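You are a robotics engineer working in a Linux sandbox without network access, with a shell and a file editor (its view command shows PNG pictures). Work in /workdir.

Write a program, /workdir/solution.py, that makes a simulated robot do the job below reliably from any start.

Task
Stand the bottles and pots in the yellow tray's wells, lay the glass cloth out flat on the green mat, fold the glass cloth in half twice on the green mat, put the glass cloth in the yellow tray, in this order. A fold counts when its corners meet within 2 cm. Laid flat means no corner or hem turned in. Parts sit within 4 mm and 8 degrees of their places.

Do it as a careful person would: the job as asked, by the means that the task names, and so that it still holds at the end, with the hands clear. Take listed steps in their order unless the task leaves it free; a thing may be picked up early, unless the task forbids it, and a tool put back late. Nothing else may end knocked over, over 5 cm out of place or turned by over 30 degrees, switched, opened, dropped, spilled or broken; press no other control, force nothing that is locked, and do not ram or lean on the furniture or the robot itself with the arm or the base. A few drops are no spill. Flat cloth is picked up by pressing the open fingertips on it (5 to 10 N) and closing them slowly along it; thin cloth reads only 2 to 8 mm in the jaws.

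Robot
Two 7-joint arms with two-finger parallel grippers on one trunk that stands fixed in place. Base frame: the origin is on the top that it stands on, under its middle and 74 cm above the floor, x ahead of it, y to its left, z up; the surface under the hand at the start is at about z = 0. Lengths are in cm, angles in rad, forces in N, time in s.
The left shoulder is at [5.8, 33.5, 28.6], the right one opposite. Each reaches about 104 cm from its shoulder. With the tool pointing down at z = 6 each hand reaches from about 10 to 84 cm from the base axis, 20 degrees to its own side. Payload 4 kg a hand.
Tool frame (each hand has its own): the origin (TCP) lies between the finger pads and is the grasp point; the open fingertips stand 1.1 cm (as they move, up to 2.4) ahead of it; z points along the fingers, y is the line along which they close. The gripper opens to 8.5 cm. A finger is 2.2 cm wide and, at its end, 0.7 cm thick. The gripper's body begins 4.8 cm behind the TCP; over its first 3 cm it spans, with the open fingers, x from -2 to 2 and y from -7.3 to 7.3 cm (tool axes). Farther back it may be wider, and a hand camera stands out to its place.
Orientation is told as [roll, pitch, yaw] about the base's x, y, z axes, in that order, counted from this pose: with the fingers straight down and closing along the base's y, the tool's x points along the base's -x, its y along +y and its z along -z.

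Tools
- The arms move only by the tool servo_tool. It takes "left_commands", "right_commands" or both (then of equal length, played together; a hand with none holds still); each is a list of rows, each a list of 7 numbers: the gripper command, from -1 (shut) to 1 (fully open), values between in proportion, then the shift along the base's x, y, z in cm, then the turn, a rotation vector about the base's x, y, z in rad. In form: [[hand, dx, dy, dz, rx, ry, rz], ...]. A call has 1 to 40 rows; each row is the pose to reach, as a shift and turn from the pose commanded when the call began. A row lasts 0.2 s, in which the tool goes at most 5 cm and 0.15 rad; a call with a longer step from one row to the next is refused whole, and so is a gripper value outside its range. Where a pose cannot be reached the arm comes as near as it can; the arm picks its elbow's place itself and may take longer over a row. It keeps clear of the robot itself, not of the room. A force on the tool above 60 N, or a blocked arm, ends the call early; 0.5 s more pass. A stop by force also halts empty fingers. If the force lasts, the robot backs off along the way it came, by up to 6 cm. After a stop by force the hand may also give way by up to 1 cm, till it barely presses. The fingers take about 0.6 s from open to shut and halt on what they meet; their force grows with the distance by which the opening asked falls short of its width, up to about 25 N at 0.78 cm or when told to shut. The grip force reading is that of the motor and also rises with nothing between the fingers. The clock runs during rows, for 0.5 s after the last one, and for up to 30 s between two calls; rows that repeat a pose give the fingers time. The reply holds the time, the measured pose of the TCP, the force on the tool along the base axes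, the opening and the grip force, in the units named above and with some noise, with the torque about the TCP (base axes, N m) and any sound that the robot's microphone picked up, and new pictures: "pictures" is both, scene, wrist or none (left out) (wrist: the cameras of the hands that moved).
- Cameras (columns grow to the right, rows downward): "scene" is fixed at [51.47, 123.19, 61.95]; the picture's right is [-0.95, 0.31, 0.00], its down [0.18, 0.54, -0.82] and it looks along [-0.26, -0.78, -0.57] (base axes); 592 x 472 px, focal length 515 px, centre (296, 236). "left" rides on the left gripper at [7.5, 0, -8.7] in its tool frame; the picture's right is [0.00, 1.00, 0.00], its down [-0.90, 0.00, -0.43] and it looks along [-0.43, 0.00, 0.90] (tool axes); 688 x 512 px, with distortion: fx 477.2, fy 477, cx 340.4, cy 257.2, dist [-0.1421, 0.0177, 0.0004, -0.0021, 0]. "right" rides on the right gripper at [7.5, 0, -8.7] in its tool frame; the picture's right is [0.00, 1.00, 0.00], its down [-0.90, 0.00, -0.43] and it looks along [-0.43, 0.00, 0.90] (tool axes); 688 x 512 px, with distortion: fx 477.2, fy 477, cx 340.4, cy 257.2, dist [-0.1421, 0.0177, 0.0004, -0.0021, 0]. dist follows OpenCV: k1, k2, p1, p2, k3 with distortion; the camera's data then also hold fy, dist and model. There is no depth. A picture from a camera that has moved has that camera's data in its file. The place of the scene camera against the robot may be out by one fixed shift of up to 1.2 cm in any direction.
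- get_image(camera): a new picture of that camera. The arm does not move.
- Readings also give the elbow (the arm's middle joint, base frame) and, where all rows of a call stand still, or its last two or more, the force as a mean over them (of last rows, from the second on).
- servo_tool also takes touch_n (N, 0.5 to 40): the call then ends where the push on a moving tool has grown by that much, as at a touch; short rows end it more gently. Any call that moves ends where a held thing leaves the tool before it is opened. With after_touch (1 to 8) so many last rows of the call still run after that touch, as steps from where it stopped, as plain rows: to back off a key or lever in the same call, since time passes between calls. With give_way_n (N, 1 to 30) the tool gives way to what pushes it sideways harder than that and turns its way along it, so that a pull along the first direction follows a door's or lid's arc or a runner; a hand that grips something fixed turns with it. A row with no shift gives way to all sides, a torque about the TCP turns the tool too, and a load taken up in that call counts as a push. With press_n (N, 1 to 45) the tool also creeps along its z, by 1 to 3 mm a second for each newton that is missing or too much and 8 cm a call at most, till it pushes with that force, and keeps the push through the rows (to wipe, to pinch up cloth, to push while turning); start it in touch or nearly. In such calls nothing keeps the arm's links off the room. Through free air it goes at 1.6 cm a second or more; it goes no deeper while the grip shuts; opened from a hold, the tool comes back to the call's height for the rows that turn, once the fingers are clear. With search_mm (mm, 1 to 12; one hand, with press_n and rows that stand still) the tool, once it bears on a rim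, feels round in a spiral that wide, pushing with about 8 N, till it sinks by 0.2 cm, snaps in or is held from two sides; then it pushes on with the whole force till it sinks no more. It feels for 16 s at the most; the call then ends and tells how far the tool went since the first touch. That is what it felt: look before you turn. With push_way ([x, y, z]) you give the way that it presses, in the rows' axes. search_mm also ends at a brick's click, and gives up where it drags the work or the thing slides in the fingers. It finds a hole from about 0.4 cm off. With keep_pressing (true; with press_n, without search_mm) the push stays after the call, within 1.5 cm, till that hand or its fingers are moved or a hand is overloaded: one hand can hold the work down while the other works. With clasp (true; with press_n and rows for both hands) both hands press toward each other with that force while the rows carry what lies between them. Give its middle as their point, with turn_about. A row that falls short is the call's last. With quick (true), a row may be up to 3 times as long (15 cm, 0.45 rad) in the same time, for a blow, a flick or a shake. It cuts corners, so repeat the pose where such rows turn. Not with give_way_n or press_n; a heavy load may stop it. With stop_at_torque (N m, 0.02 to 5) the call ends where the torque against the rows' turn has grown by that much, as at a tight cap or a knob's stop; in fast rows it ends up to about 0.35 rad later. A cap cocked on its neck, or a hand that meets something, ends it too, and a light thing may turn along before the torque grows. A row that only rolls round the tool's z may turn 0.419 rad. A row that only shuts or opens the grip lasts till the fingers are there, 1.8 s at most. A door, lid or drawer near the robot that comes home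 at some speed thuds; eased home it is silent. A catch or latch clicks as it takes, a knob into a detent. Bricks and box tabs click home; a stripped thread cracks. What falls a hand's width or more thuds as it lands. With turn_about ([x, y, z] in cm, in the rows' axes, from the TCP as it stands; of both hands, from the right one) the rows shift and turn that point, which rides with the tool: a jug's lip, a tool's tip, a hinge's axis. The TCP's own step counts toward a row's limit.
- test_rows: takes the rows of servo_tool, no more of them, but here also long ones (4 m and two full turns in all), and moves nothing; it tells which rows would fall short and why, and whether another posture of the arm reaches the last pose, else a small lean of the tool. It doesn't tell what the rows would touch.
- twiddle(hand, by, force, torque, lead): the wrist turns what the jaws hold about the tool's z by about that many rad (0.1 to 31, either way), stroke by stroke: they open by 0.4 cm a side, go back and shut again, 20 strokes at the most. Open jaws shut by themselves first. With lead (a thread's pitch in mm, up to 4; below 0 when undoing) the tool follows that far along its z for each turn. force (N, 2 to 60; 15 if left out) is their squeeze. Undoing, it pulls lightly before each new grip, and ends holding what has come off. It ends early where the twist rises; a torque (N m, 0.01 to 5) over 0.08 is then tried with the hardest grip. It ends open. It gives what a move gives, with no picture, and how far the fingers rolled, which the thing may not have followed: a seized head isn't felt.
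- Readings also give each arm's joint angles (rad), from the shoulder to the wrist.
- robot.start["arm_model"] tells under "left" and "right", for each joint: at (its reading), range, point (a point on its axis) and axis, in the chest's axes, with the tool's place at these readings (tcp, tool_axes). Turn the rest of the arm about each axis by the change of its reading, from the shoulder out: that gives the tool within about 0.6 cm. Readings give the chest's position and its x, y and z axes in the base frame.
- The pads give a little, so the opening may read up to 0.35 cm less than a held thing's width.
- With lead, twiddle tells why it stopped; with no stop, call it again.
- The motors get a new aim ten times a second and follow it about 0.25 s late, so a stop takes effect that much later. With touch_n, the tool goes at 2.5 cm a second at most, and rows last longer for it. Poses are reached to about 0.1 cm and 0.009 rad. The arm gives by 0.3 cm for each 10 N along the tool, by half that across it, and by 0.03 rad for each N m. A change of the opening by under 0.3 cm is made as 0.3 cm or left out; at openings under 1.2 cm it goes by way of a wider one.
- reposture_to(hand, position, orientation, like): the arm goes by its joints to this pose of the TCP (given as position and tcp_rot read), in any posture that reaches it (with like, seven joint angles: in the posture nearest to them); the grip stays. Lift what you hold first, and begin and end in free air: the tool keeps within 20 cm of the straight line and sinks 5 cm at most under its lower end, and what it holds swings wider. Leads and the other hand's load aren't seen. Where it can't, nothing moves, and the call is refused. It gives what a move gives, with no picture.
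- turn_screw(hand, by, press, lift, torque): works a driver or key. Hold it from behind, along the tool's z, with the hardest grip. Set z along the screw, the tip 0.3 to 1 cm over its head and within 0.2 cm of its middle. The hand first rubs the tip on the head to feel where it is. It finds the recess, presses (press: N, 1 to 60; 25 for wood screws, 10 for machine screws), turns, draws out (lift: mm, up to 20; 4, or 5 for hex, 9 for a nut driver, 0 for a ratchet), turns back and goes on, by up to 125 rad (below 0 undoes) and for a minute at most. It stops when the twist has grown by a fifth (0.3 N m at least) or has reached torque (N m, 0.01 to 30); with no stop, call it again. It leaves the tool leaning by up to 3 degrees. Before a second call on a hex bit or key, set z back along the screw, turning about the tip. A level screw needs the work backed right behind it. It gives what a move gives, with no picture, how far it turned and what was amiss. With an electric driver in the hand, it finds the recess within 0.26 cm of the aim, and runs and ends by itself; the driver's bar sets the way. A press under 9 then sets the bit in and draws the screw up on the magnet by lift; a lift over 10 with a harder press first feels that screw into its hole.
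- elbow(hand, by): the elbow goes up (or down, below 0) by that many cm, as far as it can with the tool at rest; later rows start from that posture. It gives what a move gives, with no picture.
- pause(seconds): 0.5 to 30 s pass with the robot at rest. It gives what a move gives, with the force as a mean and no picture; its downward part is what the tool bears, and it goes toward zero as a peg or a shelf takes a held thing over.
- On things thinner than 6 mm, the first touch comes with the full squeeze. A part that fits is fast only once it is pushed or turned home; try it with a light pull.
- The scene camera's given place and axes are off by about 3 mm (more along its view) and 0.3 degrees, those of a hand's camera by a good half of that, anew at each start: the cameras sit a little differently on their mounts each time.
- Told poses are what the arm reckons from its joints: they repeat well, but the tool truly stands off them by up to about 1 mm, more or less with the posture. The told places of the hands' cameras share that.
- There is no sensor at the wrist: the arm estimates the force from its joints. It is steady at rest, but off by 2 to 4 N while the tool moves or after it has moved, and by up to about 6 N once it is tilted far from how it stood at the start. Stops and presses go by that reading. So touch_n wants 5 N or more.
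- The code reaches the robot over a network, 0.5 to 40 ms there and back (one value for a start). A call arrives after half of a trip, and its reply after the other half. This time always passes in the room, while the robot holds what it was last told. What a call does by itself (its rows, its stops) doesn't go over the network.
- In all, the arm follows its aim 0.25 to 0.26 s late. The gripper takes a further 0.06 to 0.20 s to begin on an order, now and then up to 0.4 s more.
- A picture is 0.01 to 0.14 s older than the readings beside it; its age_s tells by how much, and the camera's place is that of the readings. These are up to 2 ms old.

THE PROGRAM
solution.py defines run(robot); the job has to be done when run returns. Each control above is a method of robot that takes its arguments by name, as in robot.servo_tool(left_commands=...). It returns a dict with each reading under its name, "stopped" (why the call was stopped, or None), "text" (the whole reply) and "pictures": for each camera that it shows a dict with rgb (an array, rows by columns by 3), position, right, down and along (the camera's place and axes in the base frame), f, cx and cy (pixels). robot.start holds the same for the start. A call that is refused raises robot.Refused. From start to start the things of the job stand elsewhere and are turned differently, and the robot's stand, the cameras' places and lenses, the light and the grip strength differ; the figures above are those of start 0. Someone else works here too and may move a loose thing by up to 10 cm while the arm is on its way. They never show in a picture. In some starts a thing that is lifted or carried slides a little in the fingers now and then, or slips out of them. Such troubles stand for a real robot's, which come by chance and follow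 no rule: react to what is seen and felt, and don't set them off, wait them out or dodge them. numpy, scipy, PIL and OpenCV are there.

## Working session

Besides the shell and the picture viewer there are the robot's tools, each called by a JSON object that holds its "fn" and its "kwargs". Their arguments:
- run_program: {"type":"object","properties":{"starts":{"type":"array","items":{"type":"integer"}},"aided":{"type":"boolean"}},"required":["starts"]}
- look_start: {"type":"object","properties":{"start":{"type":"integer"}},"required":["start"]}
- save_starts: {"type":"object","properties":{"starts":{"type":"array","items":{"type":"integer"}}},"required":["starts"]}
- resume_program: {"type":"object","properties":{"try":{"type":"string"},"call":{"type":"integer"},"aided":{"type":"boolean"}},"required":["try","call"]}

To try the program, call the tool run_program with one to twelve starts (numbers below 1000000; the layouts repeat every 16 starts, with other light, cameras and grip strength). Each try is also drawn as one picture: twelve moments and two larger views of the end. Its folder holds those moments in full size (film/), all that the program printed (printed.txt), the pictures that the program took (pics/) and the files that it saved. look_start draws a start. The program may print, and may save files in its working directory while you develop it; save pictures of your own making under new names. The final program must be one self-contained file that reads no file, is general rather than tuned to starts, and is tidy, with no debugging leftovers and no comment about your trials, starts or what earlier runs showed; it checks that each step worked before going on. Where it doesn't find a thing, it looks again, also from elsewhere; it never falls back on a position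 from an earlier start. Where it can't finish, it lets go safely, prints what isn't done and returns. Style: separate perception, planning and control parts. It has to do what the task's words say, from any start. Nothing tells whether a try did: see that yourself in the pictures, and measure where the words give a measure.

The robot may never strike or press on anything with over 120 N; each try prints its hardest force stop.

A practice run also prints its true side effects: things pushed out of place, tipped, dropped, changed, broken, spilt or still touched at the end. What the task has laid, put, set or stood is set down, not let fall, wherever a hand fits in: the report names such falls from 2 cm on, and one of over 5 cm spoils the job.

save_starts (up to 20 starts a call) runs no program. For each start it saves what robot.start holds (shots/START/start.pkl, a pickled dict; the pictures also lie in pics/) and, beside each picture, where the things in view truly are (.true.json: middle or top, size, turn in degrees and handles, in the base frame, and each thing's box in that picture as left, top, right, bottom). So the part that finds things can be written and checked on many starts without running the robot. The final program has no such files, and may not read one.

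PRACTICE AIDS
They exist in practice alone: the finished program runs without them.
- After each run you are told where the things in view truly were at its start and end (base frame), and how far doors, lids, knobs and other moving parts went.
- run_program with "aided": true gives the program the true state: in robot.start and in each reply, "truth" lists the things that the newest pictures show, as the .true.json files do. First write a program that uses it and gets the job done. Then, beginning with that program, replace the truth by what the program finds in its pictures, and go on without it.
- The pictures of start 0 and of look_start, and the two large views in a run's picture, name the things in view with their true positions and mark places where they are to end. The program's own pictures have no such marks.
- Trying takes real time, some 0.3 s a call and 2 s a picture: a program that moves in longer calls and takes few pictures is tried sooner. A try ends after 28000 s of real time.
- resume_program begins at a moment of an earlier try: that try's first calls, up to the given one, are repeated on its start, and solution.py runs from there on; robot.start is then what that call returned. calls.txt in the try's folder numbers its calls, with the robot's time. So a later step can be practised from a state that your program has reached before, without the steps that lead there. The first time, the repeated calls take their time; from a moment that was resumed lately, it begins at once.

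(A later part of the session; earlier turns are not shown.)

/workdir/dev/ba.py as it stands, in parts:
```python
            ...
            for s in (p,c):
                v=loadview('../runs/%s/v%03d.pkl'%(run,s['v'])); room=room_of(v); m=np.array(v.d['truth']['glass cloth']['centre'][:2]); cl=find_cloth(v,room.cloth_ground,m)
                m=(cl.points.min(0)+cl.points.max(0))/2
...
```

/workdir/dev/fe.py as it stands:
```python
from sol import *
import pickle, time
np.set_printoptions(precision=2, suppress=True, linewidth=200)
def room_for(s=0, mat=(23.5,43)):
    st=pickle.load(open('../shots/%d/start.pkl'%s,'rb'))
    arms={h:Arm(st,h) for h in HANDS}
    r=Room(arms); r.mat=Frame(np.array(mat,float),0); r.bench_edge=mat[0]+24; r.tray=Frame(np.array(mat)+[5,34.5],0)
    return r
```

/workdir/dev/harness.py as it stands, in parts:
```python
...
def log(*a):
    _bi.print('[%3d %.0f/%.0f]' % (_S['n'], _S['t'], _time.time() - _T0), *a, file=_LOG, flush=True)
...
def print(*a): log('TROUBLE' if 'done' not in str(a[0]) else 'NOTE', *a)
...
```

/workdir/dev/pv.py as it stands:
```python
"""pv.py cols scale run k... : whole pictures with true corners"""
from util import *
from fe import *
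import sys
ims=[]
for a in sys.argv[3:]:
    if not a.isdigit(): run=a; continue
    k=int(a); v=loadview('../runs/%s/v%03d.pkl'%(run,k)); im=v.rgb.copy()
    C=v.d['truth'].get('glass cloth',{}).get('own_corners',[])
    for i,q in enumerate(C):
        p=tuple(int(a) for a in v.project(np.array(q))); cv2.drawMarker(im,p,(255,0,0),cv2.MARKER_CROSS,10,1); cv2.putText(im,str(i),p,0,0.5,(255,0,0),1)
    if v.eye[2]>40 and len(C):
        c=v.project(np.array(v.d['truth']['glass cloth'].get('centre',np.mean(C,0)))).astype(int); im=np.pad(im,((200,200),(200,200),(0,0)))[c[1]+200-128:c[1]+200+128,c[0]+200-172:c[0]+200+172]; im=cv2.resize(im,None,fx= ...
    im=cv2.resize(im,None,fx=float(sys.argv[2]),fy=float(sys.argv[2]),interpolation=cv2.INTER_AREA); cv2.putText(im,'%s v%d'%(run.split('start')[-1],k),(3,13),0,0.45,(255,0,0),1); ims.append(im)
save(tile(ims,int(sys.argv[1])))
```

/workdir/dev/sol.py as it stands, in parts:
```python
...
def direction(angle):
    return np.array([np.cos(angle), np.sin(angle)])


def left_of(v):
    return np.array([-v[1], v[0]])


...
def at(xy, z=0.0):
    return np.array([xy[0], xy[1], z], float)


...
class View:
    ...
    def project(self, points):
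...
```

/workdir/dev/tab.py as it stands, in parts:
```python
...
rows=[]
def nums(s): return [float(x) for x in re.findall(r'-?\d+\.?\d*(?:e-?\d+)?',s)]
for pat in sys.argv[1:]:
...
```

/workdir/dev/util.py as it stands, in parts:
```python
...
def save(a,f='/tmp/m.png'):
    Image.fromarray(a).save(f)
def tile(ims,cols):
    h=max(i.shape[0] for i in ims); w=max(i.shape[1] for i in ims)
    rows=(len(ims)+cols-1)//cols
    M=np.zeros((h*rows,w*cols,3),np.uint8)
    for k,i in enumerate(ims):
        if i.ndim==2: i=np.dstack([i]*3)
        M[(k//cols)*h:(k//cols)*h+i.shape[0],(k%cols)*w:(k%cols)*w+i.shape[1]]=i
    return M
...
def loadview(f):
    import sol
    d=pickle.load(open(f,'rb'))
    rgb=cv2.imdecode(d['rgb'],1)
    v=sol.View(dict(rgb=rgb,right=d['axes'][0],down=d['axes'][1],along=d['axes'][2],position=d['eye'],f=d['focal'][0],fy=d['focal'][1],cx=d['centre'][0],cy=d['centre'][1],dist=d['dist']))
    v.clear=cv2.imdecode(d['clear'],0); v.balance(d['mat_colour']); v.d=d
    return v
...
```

View /tmp/m.png

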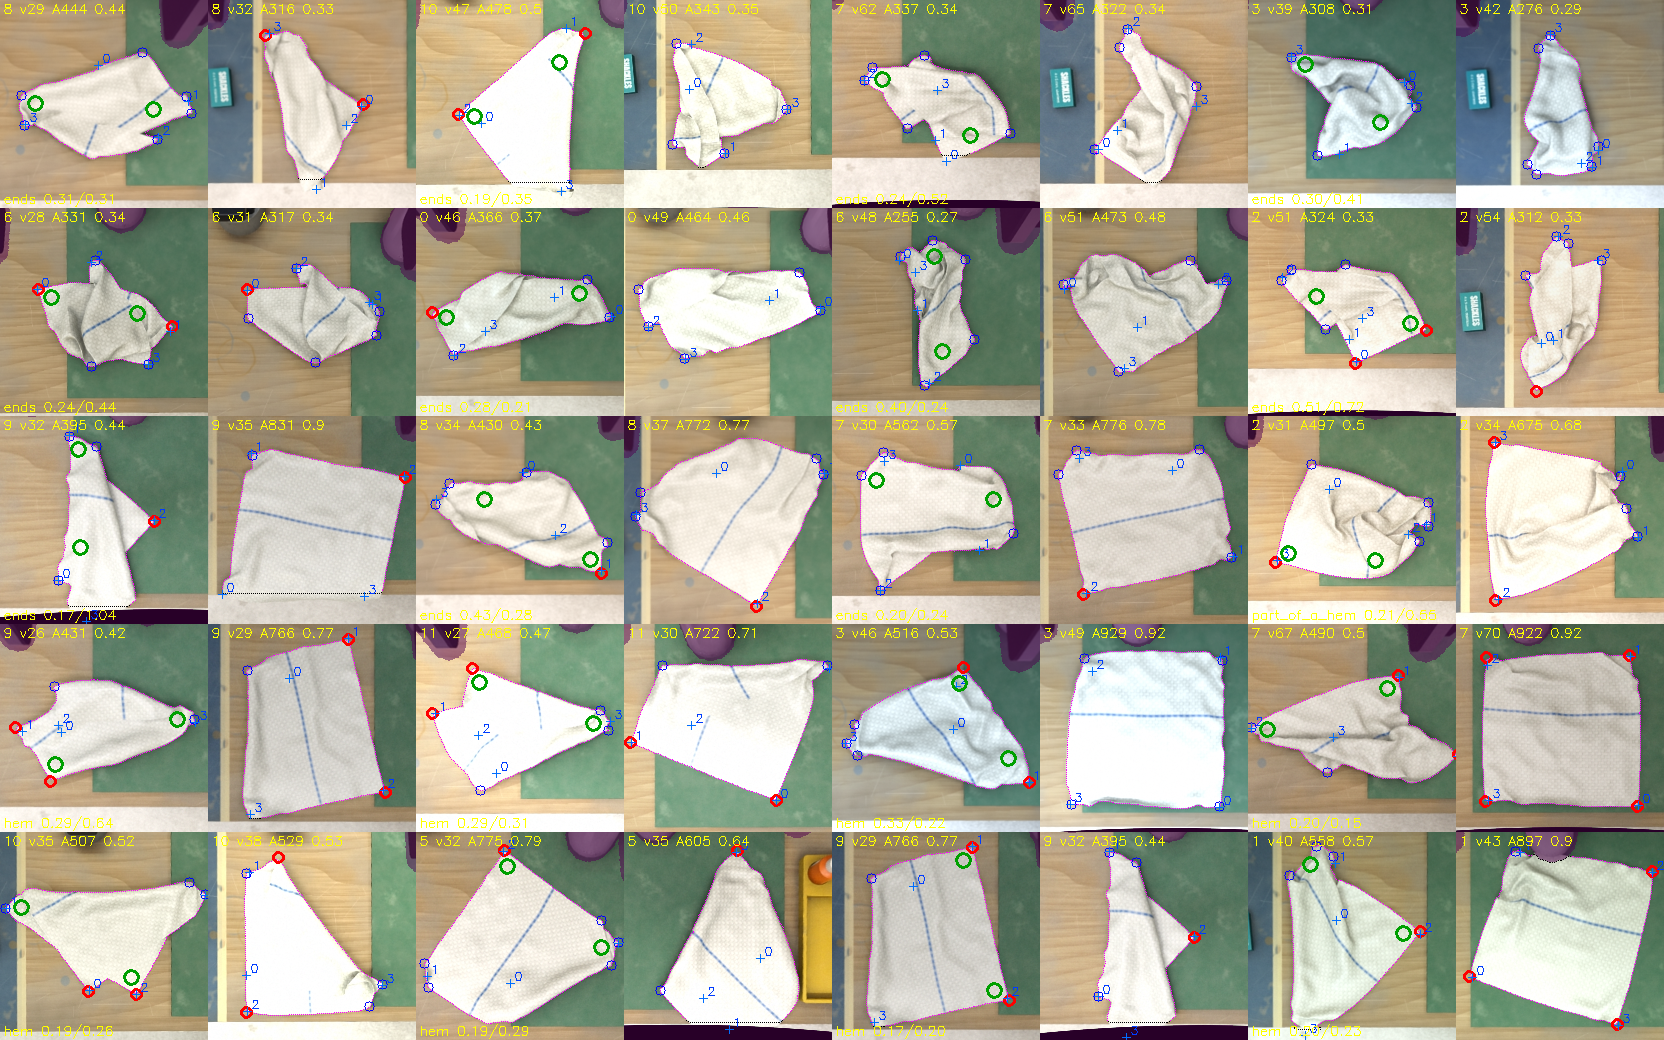

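```bash
cd /workdir/dev; cat > pin.py <<'EOF'
import sys,glob,re,numpy as np
R=[]
for pat in sys.argv[1:]:
  for run in sorted(glob.glob('/workdir/runs/'+pat)):
    L=[l.split('] ',1)[-1].strip() for l in open(run+'/log.txt')]
    for i,b in enumerate(L):
        if b.startswith('PERFORM'):
            P=eval(b[8:]); nxt=[]
            for c in L[i+1:]:
                if c.startswith('look_at_cloth'): break
                nxt.append(c)
            pin=[c for c in nxt if c.startswith('PINCH')]
            if not pin: continue
            o=eval(pin[0][6:]); vs=[c.split()[-1] for c in nxt if c.startswith('look_closely')]
            for k,h in enumerate(P):
                slip=any('held thing' in c and h in c for c in nxt); slid=any('slid out' in c for c in nxt)
                R.append((run.split('/')[-1],vs[k],h,P[h][0],P[h][1],o[k],'SLIP' if slip else 'slid' if slid else '',[c for c in L[:i] if c.startswith('PICKUP')][-1].split()[1]))
lean=np.array([abs(float(r[4].strip('()').split(',')[1])) for r in R]); o=np.array([r[5] for r in R])
for a,b in ((0,.1),(.2,.3),(.4,.7)):
    for h in ('left','right'):
        m=(lean>=a)&(lean<=b)&np.array([r[2]==h for r in R]); print(a,h,m.sum(),(o[m]<0.1).sum(),((o[m]>=0.1)&(o[m]<0.18)).sum())
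for r in R:
    if r[5]<0.18 or r[6]: print(*r)
EOF
python3 pin.py '039_*'
```

```text
0 left 84 0 5
0 right 98 10 8
0.2 left 30 1 0
0.2 right 10 0 2
0.4 left 24 0 0
0.4 right 0 0 0
039_start0 v45 right [15.78 24.77] (-1.87, 0.25) 0.17  tip
039_start0 v53 left [29.51 35.01] (-2.26, -0.25) 0.49 SLIP ends
039_start10 v34 right [29.86  8.71] (-1.32, 0.00) 0.0  tip
039_start10 v55 right [31.23  5.7 ] (3.29, 0.00) 0.0  ends
039_start10 v58 left [24.69 35.  ] (-3.00, -0.25) 0.0  ends
039_start11 v31 right [26.26 20.08] (3.57, 0.00) 0.08  ends
039_start2 v49 right [30.45 20.13] (3.22, 0.00) 0.0  ends
039_start2 v62 right [37.77  2.61] (3.05, 0.00) 0.15  ends
039_start2 v65 right [19.17 -1.75] (2.84, 0.00) 0.04  ends
039_start3 v29 right [23.13 16.81] (2.12, 0.00) 0.11 slid hem
039_start3 v30 left [39.84 12.01] (3.46, 0.00) 0.37 slid hem
039_start3 v32 right [22.32 15.78] (2.15, 0.00) 0.15 SLIP hem
039_start3 v33 left [44.77 12.71] (3.49, 0.00) 0.18 SLIP hem
039_start3 v50 left [41.05 47.58] (-0.90, 0.00) 0.15  hem
039_start3 v53 right [43.93 -0.73] (3.93, 0.00) 0.15  hem
039_start3 v61 right [17.26 21.71] (2.46, 0.00) 0.0  hem
039_start4 v29 right [24.63  9.56] (2.55, 0.00) 0.12  ends
039_start5 v27 right [14.41 14.45] (1.87, 0.00) 0.0  hem
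039_start5 v30 right [13.65 15.04] (1.79, 0.00) 0.0  hem
039_start5 v55 left [30.54 13.47] (-3.27, 0.00) 0.16  hem
039_start5 v58 left [14.29 50.41] (-2.42, -0.25) 0.26 SLIP hem
039_start5 v61 left [37.17 49.32] (-0.77, 0.00) 0.26 slid hem
039_start5 v62 right [36.57 24.65] (3.50, 0.00) 0.16 slid hem
039_start6 v25 left [29.06 14.14] (-2.27, 0.00) 0.12 SLIP tip
039_start6 v40 right [41.12 20.9 ] (4.68, 0.00) 0.08  hem
039_start7 v34 right [38.28  2.3 ] (3.74, 0.00) 0.15  hem
039_start7 v60 right [32.46 20.77] (3.27, 0.00) 0.0  ends
039_start7 v66 left [19.67 -1.8 ] (1.79, 0.00) 0.15  tip
039_start7 v69 right [30.67  1.78] (3.02, 0.00) 0.15  hem
039_start9 v30 left [39.9 21.3] (-3.72, 0.00) 0.17  hem
039_start9 v33 right [15.94 23.24] (-0.94, 0.25) 0.17  ends
```

```bash
cd /workdir/dev; cat > pq.py <<'EOF'
from util import *
from fe import *
import sys,re
ims=[]
for a in sys.argv[2:]:
    run,k=a.split(':'); L=[l.split('] ',1)[-1].strip() for l in open('../runs/%s/log.txt'%run)]
    i=[i for i,b in enumerate(L) if b.startswith('look_closely') and b.endswith(' v'+k)][0]
    v=loadview('../runs/%s/v%03d.pkl'%(run,int(k))); h=v.d['hand']
    P=eval([b for b in L[:i] if b.startswith('PERFORM')][-1][8:])[h]; f=lambda s:np.array([float(x) for x in re.findall(r'-?\d+\.?\d*',s)])
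    xy=f(P[0]); yaw=f(P[1])[0]; sh=f(L[i].split('->')[1].split(' v')[0]); xy=xy+sh
    im=v.rgb.copy(); cl=left_of(direction(yaw))
    for s in (-1,1):
        q=np.array([at(xy+s*cl*(2.2+u)+w*direction(yaw),0.3) for u,w in ((0,-1.1),(0,1.1),(0.7,1.1),(0.7,-1.1))]); cv2.polylines(im,[v.project(q).astype(np.int32)],True,(255,0,0),1)
    im=im[100:460,110:570].copy(); cv2.putText(im,'%s v%s %s sh%s %s'%(run.split('start')[1],k,h[0],np.round(sh,1),[b for b in L[i:] if b.startswith('PINCH')][0][6:]),(3,13),0,0.5,(255,0,0),1)
    ims.append(cv2.resize(im,None,fx=0.8,fy=0.8,interpolation=cv2.INTER_AREA))
save(tile(ims,int(sys.argv[1])))
EOF
python3 pq.py 4 039_start10:34 039_start10:55 039_start11:31 039_start2:49 039_start2:65 039_start3:29 039_start3:61 039_start4:29 039_start5:27 039_start6:40 039_start7:60 039_start9:30
```

```text
(no output)
```

View /tmp/m.png

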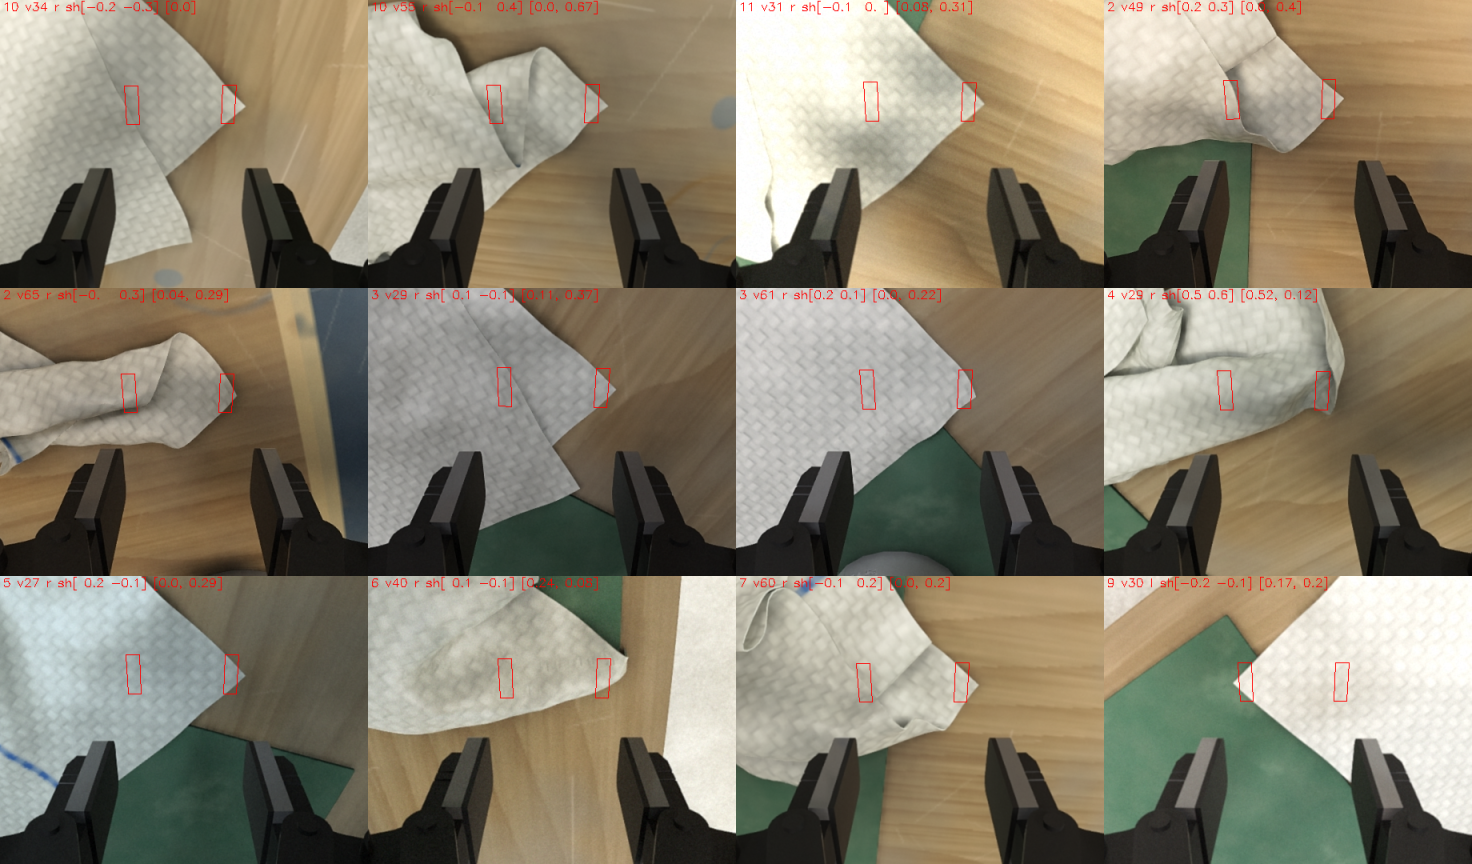

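```bash
cd /workdir/dev; grep -h -B1 "REFUSED" ../runs/039_start{0,3,6,10}/log.txt | cut -c1-620 | awk 'NR<=18'; echo; grep -h "out of reach" ../runs/039_start{0,2,6,7,10}/log.txt | cut -c1-330
```

```text
[225 477/842] PERFORM {'left': ('[39.7   8.32]', '(3.98, 0.00)', '[42.06  2.07  3.1 ]', '[0. 0.]'), 'right': ('[15.12  7.46]', '(1.86, 0.00)', '[21.25  0.07  3.1 ]', '[0. 0.]')}
[229 488/848] REFUSED reposture_to it found no way there; nothing moved {'hand': 'right', 'position': [40.919160128429354, 3.6807613850495144, 37.2058863706215], 'orientation': [-0.14606054704689075, -0.2532654633150786, 1.3380503795936127], 'like': [0.8077267011950935, 0.25, 0.0, 1.4, 0.0, 1.2, -2.62951541208888]} ([0.649, 0.37, 0.023, 1.765, -0.003, 1.007, -1.461], [0.618, 0.798, 1.871, 1.422, -1.012, 1.688, -1.852])
--
[234 497/857] PERFORM {'left': ('[39.62  8.34]', '(3.97, 0.00)', '[42.09  2.1   3.1 ]', '[0. 0.]'), 'right': ('[15.1   7.39]', '(1.84, 0.00)', '[21.34 -0.    3.1 ]', '[0. 0.]')}
[238 508/865] REFUSED reposture_to it found no way there; nothing moved {'hand': 'right', 'position': [40.916595671267075, 3.683224151733995, 37.205891099304324], 'orientation': [-0.14255710564699087, -0.2552245931573742, 1.3241904155118012], 'like': [0.8077958881588196, 0.25, 0.0, 1.4, 0.0, 1.2, -2.6431383875327388]} ([0.642, 0.37, 0.014, 1.766, -0.002, 1.007, -1.456], [0.681, 0.799, 1.874, 1.424, -1.012, 1.684, -1.861])
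--
[269 575/1006] PERFORM {'left': ('[42.32 -1.93]', '(4.12, 0.00)', '[37.58 29.37  3.1 ]', '[0. 0.]'), 'right': ('[23.66  1.06]', '(0.37, 0.00)', '[22.46 23.99  3.1 ]', '[0. 0.]')}
[271 582/1012] REFUSED reposture_to it found no way there; nothing moved {'hand': 'right', 'position': [46.124209618141414, -2.1141928557610115, 37.21405662196511], 'orientation': [0.19574207360964194, -0.21766808949383765, -0.08961155610445767], 'like': [0.6534099397795334, 0.25, 0.0, 1.4, 0.0, 1.2, 2.4201669533026546]} ([0.78, 0.548, 0.021, 1.466, -0.007, 1.124, -1.74], [-0.241, 0.253, -0.005, 1.395, 0.0, 1.204, 0.361])
--
[274 587/1023] PERFORM {'right': ('[20.25 -0.1 ]', '(-1.15, 0.00)', '[22.21 29.14  3.3 ]', '[-0.1   0.23]'), 'left': ('[41.82 -1.08]', '(-1.40, 0.00)', '[39.33 27.09  3.1 ]', '[0. 0.]')}
[277 600/1034] REFUSED reposture_to it found no way there; nothing moved {'hand': 'right', 'position': [44.81432542613544, -0.46458353970745847, 37.21763603790194], 'orientation': [0.21826327955713243, 0.1950759367843926, -1.5942262174051756], 'like': [0.6950701594153631, 0.25, 0.0, 1.4, 0.0, 1.2, 0.8309953282881924]} ([0.778, 0.527, 0.028, 1.506, -0.012, 1.107, -2.492], [-0.206, 0.253, -0.021, 1.396, 0.009, 1.204, 0.367])
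--
[364 809/1475] PERFORM {'left': ('[43.21 -1.87]', '(3.70, 0.00)', '[40.49 31.4   3.1 ]', '[0. 0.]'), 'right': ('[20.56  2.06]', '(-2.21, 0.00)', '[21.3  25.49  3.3 ]', '[0.08 0.23]')}
[366 816/1479] REFUSED reposture_to it found no way there; nothing moved {'hand': 'right', 'position': [44.50576859610417, -0.11729241134220558, 37.201946417105916], 'orientation': [-0.07277721341594168, 0.2825466545498685, -2.6939054776072573], 'like': [0.7037085522823759, 0.25, 0.0, 1.4, 0.0, 1.2, -0.24531442534431364]} ([0.759, 0.565, 0.016, 1.438, -0.01, 1.143, -1.3], [-0.171, 0.25, 0.003, 1.403, 0.0, 1.196, 0.367])
--
[369 821/1485] PERFORM {'right': ('[17.38 -1.59]', '(1.59, 0.00)', '[23.5  -0.82  3.1 ]', '[0. 0.]'), 'left': ('[38.35 -1.73]', '(3.25, 0.00)', '[41.6   3.66  3.1 ]', '[0. 0.]')}
[371 827/1489] REFUSED reposture_to it found no way there; nothing moved {'hand': 'right', 'position': [43.595129568068266, 0.9224213709486193, 37.20222709990634], 'orientation': [-0.10923164413069286, -0.270830838211207, 1.120044231026597], 'like': [0.7312633787428781, 0.25, 0.0, 1.4, 0.0, 1.2, -2.7673569909301894]} ([0.815, 0.485, -0.003, 1.578, 0.0, 1.077, -0.923], [-0.166, 0.255, 0.005, 1.393, 0.0, 1.208, 0.363])
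--

[284 618/1072]   . servo_tool None right hand out of reach, approached as far as the arm can: row 2 (row 2: the arm would meet the other arm; short by 0.9 cm and 0.0 rad) [40.0, 54.98, 29.96] [29.25, 39.81, 3.95]
[285 619/1073]   . servo_tool None right hand out of reach, approached as far as the arm can: row 3 (row 3: the arm would meet the other arm; short by 2.5 cm and 0.0 rad) [40.0, 54.98, 29.96] [29.3, 39.76, 11.0]
[286 620/1074]   . servo_tool None right hand out of reach, approached as far as the arm can: row 1 (row 1: the arm would meet the other arm; short by 3.0 cm and 0.0 rad) [40.0, 54.98, 29.96] [29.28, 39.76, 11.09]
[381 813/1465]   . servo_tool None right hand out of reach, approached as far as the arm can: row 1 (row 1: the arm would meet the other arm; short by 0.5 cm and 0.0 rad) [40.02, 55.04, 30.03] [29.26, 39.74, 3.15]
[382 814/1466]   . servo_tool None right hand out of reach, approached as far as the arm can: row 3 (row 3: the arm would meet the other arm; short by 2.4 cm and 0.0 rad) [40.02, 55.04, 30.03] [29.24, 39.78, 10.88]
[383 815/1467]   . servo_tool None right hand out of reach, approached as far as the arm can: row 1 (row 1: the arm would meet the other arm; short by 3.0 cm and 0.0 rad) [40.02, 55.04, 30.04] [29.24, 39.78, 10.89]
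[303 665/1215]   . servo_tool None right hand out of reach, approached as far as the arm can: row 1 (row 1: the arm would meet the other arm; short by 1.0 cm and 0.0 rad) [41.31, 27.11, 7.52] [20.3, 29.46, 9.78]
[147 275/411]   . servo_tool None right hand out of reach, approached as far as the arm can: row 4 (row 4: the arm would meet the other arm; short by 3.2 cm and 0.0 rad) [40.53, 7.68, 7.19] [20.6, 8.42, 16.75]
[135 260/378]   . servo_tool None right hand out of reach, approached as far as the arm can: row 4 (row 4: joint 4 at its end (1 is at the shoulder); short by 2.2 cm and 0.0 rad) [39.99, 54.98, 29.97] [25.1, 35.21, 17.75]
[136 261/379]   . servo_tool None right hand out of reach, approached as far as the arm can: row 1 (row 1: joint 4 at its end (1 is at the shoulder); short by 1.2 cm and 0.0 rad) [39.99, 54.98, 29.97] [25.15, 35.1, 18.91]
[195 402/637]   . servo_tool None right hand out of reach, approached as far as the arm can: row 16 (row 16: the arm would meet the other arm; short by 0.4 cm and 0.0 rad) [29.92, 8.7, 20.02] [38.91, 5.46, 37.14]
[365 819/1483]   . servo_tool None right hand out of reach, approached as far as the arm can: row 4 (row 4: joint 4 at its end (1 is at the shoulder); short by 2.0 cm and 0.0 rad) [39.99, 55.04, 29.99] [24.86, 35.11, 17.97]
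[366 820/1484]   . servo_tool None right hand out of reach, approached as far as the arm can: row 1 (row 1: joint 4 at its end (1 is at the shoulder); short by 1.1 cm and 0.0 rad) [39.99, 55.04, 29.99] [24.81, 35.0, 18.9]
[388 882/1604]   . servo_tool None right hand out of reach, approached as far as the arm can: row 4 (row 4: joint 4 at its end (1 is at the shoulder); short by 3.0 cm and 0.0 rad) [40.0, 55.04, 29.98] [26.33, 35.05, 16.97]
[389 883/1605]   . servo_tool None right hand out of reach, approached as far as the arm can: row 1 (row 1: joint 4 at its end (1 is at the shoulder); short by 1.9 cm and 0.0 rad) [40.0, 55.04, 29.98] [26.29, 34.95, 18.1]
```

```bash
cd /workdir/dev; python3 pv.py 4 0.6 039_start4 35 36 42 039_start5 43 44 039_start8 62 63 039_start2 28; grep -h "PERFORM" ../runs/039_start4/log.txt | sed -n '5p;8p' | cut -c1-200
```

```text
[199 432/777] PERFORM {'left': ('[19.62 34.7 ]', '(-2.73, -0.45)', '[19.72 26.07  3.34]', '[-0.43 -0.07]'), 'right': ('[28.95  3.77]', '(2.73, 0.00)', '[21.15 -2.45  3.1 ]', '[0. 0.]')}
[250 525/852] PERFORM {'right': ('[20.28 34.69]', '(-2.28, 0.00)', '[31.35 36.14  3.34]', '[0.41 0.15]')}
```

View /tmp/m.png

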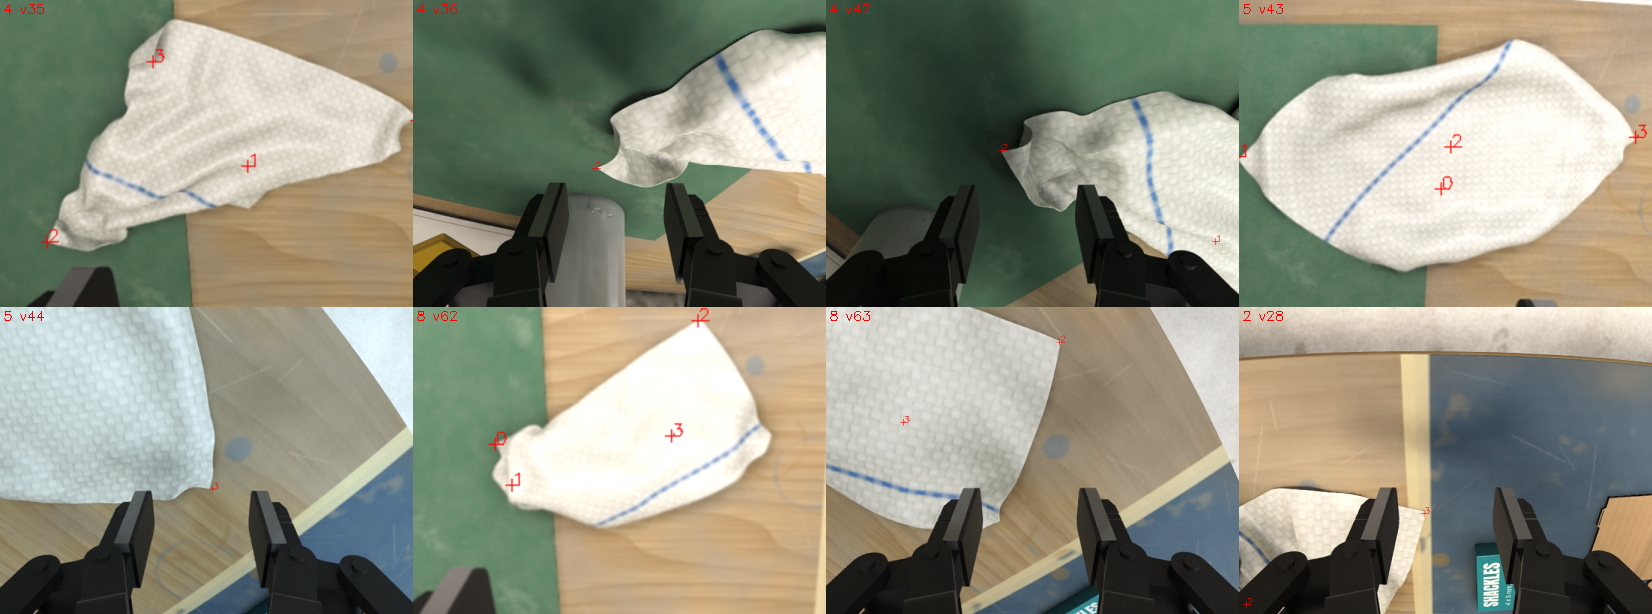

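```bash
cd /workdir/dev; grep -H "held thing" ../runs/0[2-5]*/log.txt | sed 's/..\/runs\///; s/servo_tool//; s/the commanded pose.*|//; s/\/log.txt//' | cut -c1-230; sed -n 1,400p ../runs/039_start5/calls.txt | grep -n -i "held\|left the" | cut -c1-300 | head
```

```text
026_start8:[187 382/558]   .  stopped in row 33 (right hand): the held thing left the tool; the commanded pose is now the mea stopped in row 33 (right hand): the held thing left the tool; the commanded pose is now the measured one
026_start8:[252 542/819]   .  stopped in row 3 (right hand): the held thing left the tool; the commanded pose is now the meas stopped in row 3 (right hand): the held thing left the tool; the commanded pose is now the measured one 
026_start8:[254 545/823] TROUBLE a hand did not get there (stopped in row 3 (right hand): the held thing left the tool; the commanded pose is now the measured one); looking again
027_start1:[ 34 74/84]   .  stopped in row 36 (left hand): the held thing left the tool; the commanded pose is now the meas stopped in row 36 (left hand): the held thing left the tool; the commanded pose is now the measured one [1
027_start1:[ 34 74/84] TROUBLE a hand did not get there (stopped in row 36 (left hand): the held thing left the tool; the commanded pose is now the measured one); looking again
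027_start1:[210 418/656]   .  stopped in row 11 (left hand): the held thing left the tool; the commanded pose is now the meas stopped in row 11 (left hand): the held thing left the tool; the commanded pose is now the measured one 
027_start1:[234 468/809]   .  stopped in row 30 (left hand): the held thing left the tool; the commanded pose is now the meas stopped in row 30 (left hand): the held thing left the tool; the commanded pose is now the measured one 
027_start10:[223 451/638]   .  stopped in row 19 (right hand): the held thing left the tool; the commanded pose is now the mea stopped in row 19 (right hand): the held thing left the tool; the commanded pose is now the measured on
027_start15:[283 577/1017]   .  stopped in row 2 (right hand): the held thing left the tool; the commanded pose is now the meas stopped in row 2 (right hand): the held thing left the tool; the commanded pose is now the measured on
027_start4:[266 548/1005]   .  stopped in row 2 (left hand): the held thing left the tool; the commanded pose is now the measu stopped in row 2 (left hand): the held thing left the tool; the commanded pose is now the measured one 
027_start8:[176 350/489]   .  stopped in row 1 (left hand): the held thing left the tool; the commanded pose is now the measu stopped in row 1 (left hand): the held thing left the tool; the commanded pose is now the measured one [
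028_start5:[ 51 423/176]   .  stopped in row 2 (left hand): the held thing left the tool; the commanded pose is now the measu stopped in row 2 (left hand): the held thing left the tool; the commanded pose is now the measured one [
028_start5:<run_path>.Trouble: a hand did not get there (stopped in row 2 (left hand): the held thing left the tool; the commanded pose is now the measured one)
039_start0:[345 761/1426]   .  stopped in row 4 (left hand): the held thing left the tool; the commanded pose is now the measu stopped in row 4 (left hand): the held thing left the tool; the commanded pose is now the measured one 
039_start3:[180 372/571]   .  stopped in row 14 (right hand): the held thing left the tool; the commanded pose is now the mea stopped in row 14 (right hand): the held thing left the tool; the commanded pose is now the measured one
039_start5:[384 847/1438]   .  stopped in row 3 (left hand): the held thing left the tool; the commanded pose is now the measu stopped in row 3 (left hand): the held thing left the tool; the commanded pose is now the measured one 
039_start6:[125 227/289]   .  stopped in row 19 (left hand): the held thing left the tool; the commanded pose is now the meas stopped in row 19 (left hand): the held thing left the tool; the commanded pose is now the measured one 
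047_start2:[  9 533/43]   .  stopped in row 3 (left hand): the held thing left the tool; the commanded pose is now the measu stopped in row 3 (left hand): the held thing left the tool; the commanded pose is now the measured one [3
049_start2:[  9 536/36]   .  stopped in row 3 (left hand): the held thing left the tool; the commanded pose is now the measu stopped in row 3 (left hand): the held thing left the tool; the commanded pose is now the measured one [3
053_start4:[239 507/1349]   .  stopped in row 3 (left hand): the held thing left the tool; the commanded pose is now the measu stopped in row 3 (left hand): the held thing left the tool; the commanded pose is now the measured one 
```

```bash
cd /workdir; wc -l src/* dev/*; cat src/10_head* src/20_geometry*
```

```text
    72 src/10_head.py
   127 src/20_geometry.py
   319 src/30_perception.py
   110 src/35_cloth_perception.py
   315 src/40_planning.py
   405 src/50_cloth_planning.py
   159 src/60_control.py
   262 src/70_job_containers.py
   216 src/80_job_cloth.py
    32 src/90_run.py
    20 dev/ba.py
   145 dev/base0.py
     5 dev/build.sh
   125 dev/cloth0.py
     5 dev/cs.py
    24 dev/e1.py
     9 dev/e10.py
    21 dev/e11.py
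    19 dev/e12.py
    11 dev/e13.py
    39 dev/e2.py
    33 dev/e3.py
    17 dev/e4.py
    31 dev/e5.py
    13 dev/e6.py
    24 dev/e7.py
    16 dev/e8.py
     8 dev/e9.py
     5 dev/ed.py
    23 dev/ev_cal.py
    25 dev/ev_mount.py
    26 dev/ev_stand.py
    16 dev/fake.py
     8 dev/fe.py
     9 dev/fl.py
     4 dev/fl.sh
   158 dev/harness.py
    70 dev/kin0.py
    23 dev/lg.py
    14 dev/mont.py
   246 dev/p1.py
    42 dev/p2.py
     7 dev/p3.py
    10 dev/p4.py
    18 dev/p5.py
    10 dev/p6.py
    14 dev/pc.py
    23 dev/pin.py
    23 dev/pp.py
    16 dev/pq.py
    15 dev/pv.py
     0 dev/queue_q
     3 dev/rl.sh
    18 dev/show.py
    16 dev/snaps.py
  2017 dev/sol.py
    17 dev/sv.py
    35 dev/t_all1.py
    22 dev/t_bottles.py
     1 dev/t_full.py
    54 dev/t_lay1.py
    46 dev/t_pin1.py
    38 dev/t_pin2.py
    19 dev/t_var.py
    29 dev/tab.py
    19 dev/tw.py
    48 dev/util.py
    51 dev/view0.py
    46 dev/x0.py
    23 dev/x1.py
    18 dev/x10.py
    22 dev/x11.py
    30 dev/x12.py
    33 dev/x13.py
    27 dev/x14.py
    33 dev/x15.py
     7 dev/x16.py
     9 dev/x17.py
    11 dev/x2.py
    40 dev/x20.py
    47 dev/x21.py
    10 dev/x3.py
    30 dev/x4.py
    24 dev/x5.py
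    31 dev/x6.py
    57 dev/x7.py
    28 dev/x8.py
    22 dev/x9.py
    83 dev/xlib.py
  6451 total
"""Packs the hull repair kit.

The bottles and pots go into the yellow tray's wells; the glass cloth is spread on the green mat,
folded in half twice and laid in the tray.

Parts: the kit's measures, geometry, perception, planning, control, and the job that joins them.
Lengths are in cm, angles in rad, places in the robot's base frame. A pose is (position, axes).
"""
from collections import namedtuple
from dataclasses import dataclass
from itertools import product

import cv2
import numpy as np
from scipy.ndimage import gaussian_filter1d
from scipy.optimize import least_squares
from scipy.spatial.distance import cdist
from scipy.spatial.transform import Rotation

# ======================================================================================
# The kit and the hands
# ======================================================================================

HANDS = ('left', 'right')
OPEN = 8.5
FINGER_HALF_WIDTH = 1.1
FINGER_END = 0.7
CAMERA_MOUNT = np.array([7.5, 0.0, -8.7])
CAMERA_PITCH = np.arctan2(0.43, 0.903)

MAT_SIDE = 41.6
MAT_TOP = 0.3
CLOTH_SIDE = 31.2
FOLDED_SIZES = ((31.5, 31.5), (15.8, 31.7), (16.0, 16.0))   # of the outline, by the number of folds

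# The instruction board leans back behind the mat.
BOARD_WIDTH, BOARD_HEIGHT, BOARD_SLOPE = 42.0, 26.5, 0.94

# The tray's own x runs from its wells toward its recess.
TRAY_SIZE = np.array([28.8, 21.6])
TRAY_TOP = 2.4
TRAY_FLOOR = 0.4
RECESS_AT = np.array([3.6, 0.0])
RECESS_SIDE = 19.6


@dataclass(frozen=True)
class Container:
    name: str
    radius: float        # of the body
    shoulder: float      # height at which the body ends
    cap_radius: float
    height: float
    grip_height: float   # where the pads take it
    grip_width: float
    hue: tuple           # log(red / green) and log(blue / green) of the body, less those of white
    well_at: tuple       # in the tray's own frame
    well_radius: float


CONTAINERS = (
    Container('resin bottle', 2.1, 6.0, 1.3, 8.2, 4.4, 4.2, (0.74, -1.13), (-10.8, -7.9), 2.25),
    Container('hardener bottle', 1.3, 4.8, 0.9, 6.5, 3.6, 2.6, (1.38, -0.32), (-10.8, -3.0), 1.45),
    Container('pigment pot', 1.6, 3.1, 1.7, 4.1, 3.6, 3.4, (0.52, 0.8), (-10.8, 1.5), 1.75),
    Container('gel coat pot', 2.5, 3.6, 2.6, 4.7, 3.9, 5.2, (-0.45, 0.68), (-10.8, 7.3), 2.65),
)


class Trouble(Exception):
    """A step did not work out; the caller looks again and tries anew."""


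# ======================================================================================
# Geometry
# ======================================================================================

X, Y, UP = np.eye(3)
FINGERS_DOWN = np.diag([-1.0, 1.0, -1.0])
SQUARE = np.array([(-0.5, -0.5), (0.5, -0.5), (0.5, 0.5), (-0.5, 0.5)])


def norm(v):
    return np.linalg.norm(v, axis=-1)


def unit(v):
    v = np.asarray(v, float)
    return v / (np.linalg.norm(v) + 1e-12)


def wrap(angle):
    return (angle + np.pi) % (2 * np.pi) - np.pi


def heading(v):
    return np.arctan2(v[1], v[0])


def direction(angle):
    return np.array([np.cos(angle), np.sin(angle)])


def left_of(v):
    return np.array([-v[1], v[0]])


def cross2(a, b):
    return a[..., 0] * b[..., 1] - a[..., 1] * b[..., 0]


def at(xy, z=0.0):
    return np.array([xy[0], xy[1], z], float)


def turn(axis, angle):
    return Rotation.from_rotvec(unit(axis) * angle).as_matrix()


def turn_between(start, end):
    return Rotation.from_matrix(end @ start.T).as_rotvec()


def blend(start, end, share):
    """The pose that share of the way from one pose to another."""
    return start[0] + share * (end[0] - start[0]), Rotation.from_rotvec(share * turn_between(start[1], end[1])).as_matrix() @ start[1]


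def nearest_rotation(matrix):
    u, _, vt = np.linalg.svd(matrix)
    return u @ vt


def hand_axes(yaw, lean=0.0):
    """Fingers down, closing across the heading yaw. The camera is on the side opposite to that
    heading; a positive lean swings the fingertips toward the camera's side."""
    return turn(UP, yaw) @ turn(Y, lean) @ FINGERS_DOWN


def reaching_axes(way, slope, side):
    """Fingers that point along the heading way and down by the slope, one above the other. The camera
    is to their left (side 1) or right (side -1)."""
    along, aside = at(np.cos(slope) * direction(way), -np.sin(slope)), side * at(left_of(direction(way)))
    return np.column_stack([aside, np.cross(along, aside), along])


def fingertip_reach(opening):
    """How far the fingertips stand ahead of the TCP."""
    return 2.4 - 1.3 * (max(opening - 0.9, 0.0) / 7.6) ** 2


def camera_over(xy, height, yaw, slant):
    """The tool's pose from which its camera sees xy in mid picture, slant away from the vertical."""
    axes = hand_axes(yaw, CAMERA_PITCH - slant)
    eye = at(xy - direction(yaw) * height * np.tan(slant), height)
    return eye - axes @ CAMERA_MOUNT, axes


@dataclass
class Frame:
    """A place and a heading on the bench."""
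    origin: np.ndarray
    yaw: float

    @property
    def axes(self):
        return np.array([direction(self.yaw), left_of(direction(self.yaw))])

    def to_base(self, local):
        return self.origin + np.asarray(local, float) @ self.axes

    def to_local(self, xy):
        return (np.asarray(xy, float)[..., :2] - self.origin) @ self.axes.T


def box_distance(local, half):
    """Signed distance from a box with the given half sizes."""
    d = np.abs(local) - half
    return norm(np.maximum(d, 0)) + np.minimum(d.max(-1), 0)


def segment_distance(points, a, b):
    a, b = np.asarray(a, float), np.asarray(b, float)
    t = np.clip((points - a) @ (b - a) / ((b - a) @ (b - a) + 1e-12), 0, 1)
    return norm(points - a - t[..., None] * (b - a))


def fit_line(points):
    """A point on the best line, its direction from first to last point, and the worst misfit."""
    centre = points.mean(0)
    along = np.linalg.svd(points - centre, full_matrices=False)[2][0]
    if along @ (points[-1] - points[0]) < 0:
        along = -along
    return centre, along, np.abs(cross2(points - centre, along)).max()


def lines_meet(p, d, q, e):
    return p + d * cross2(q - p, e) / (cross2(d, e) + 1e-9)
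```

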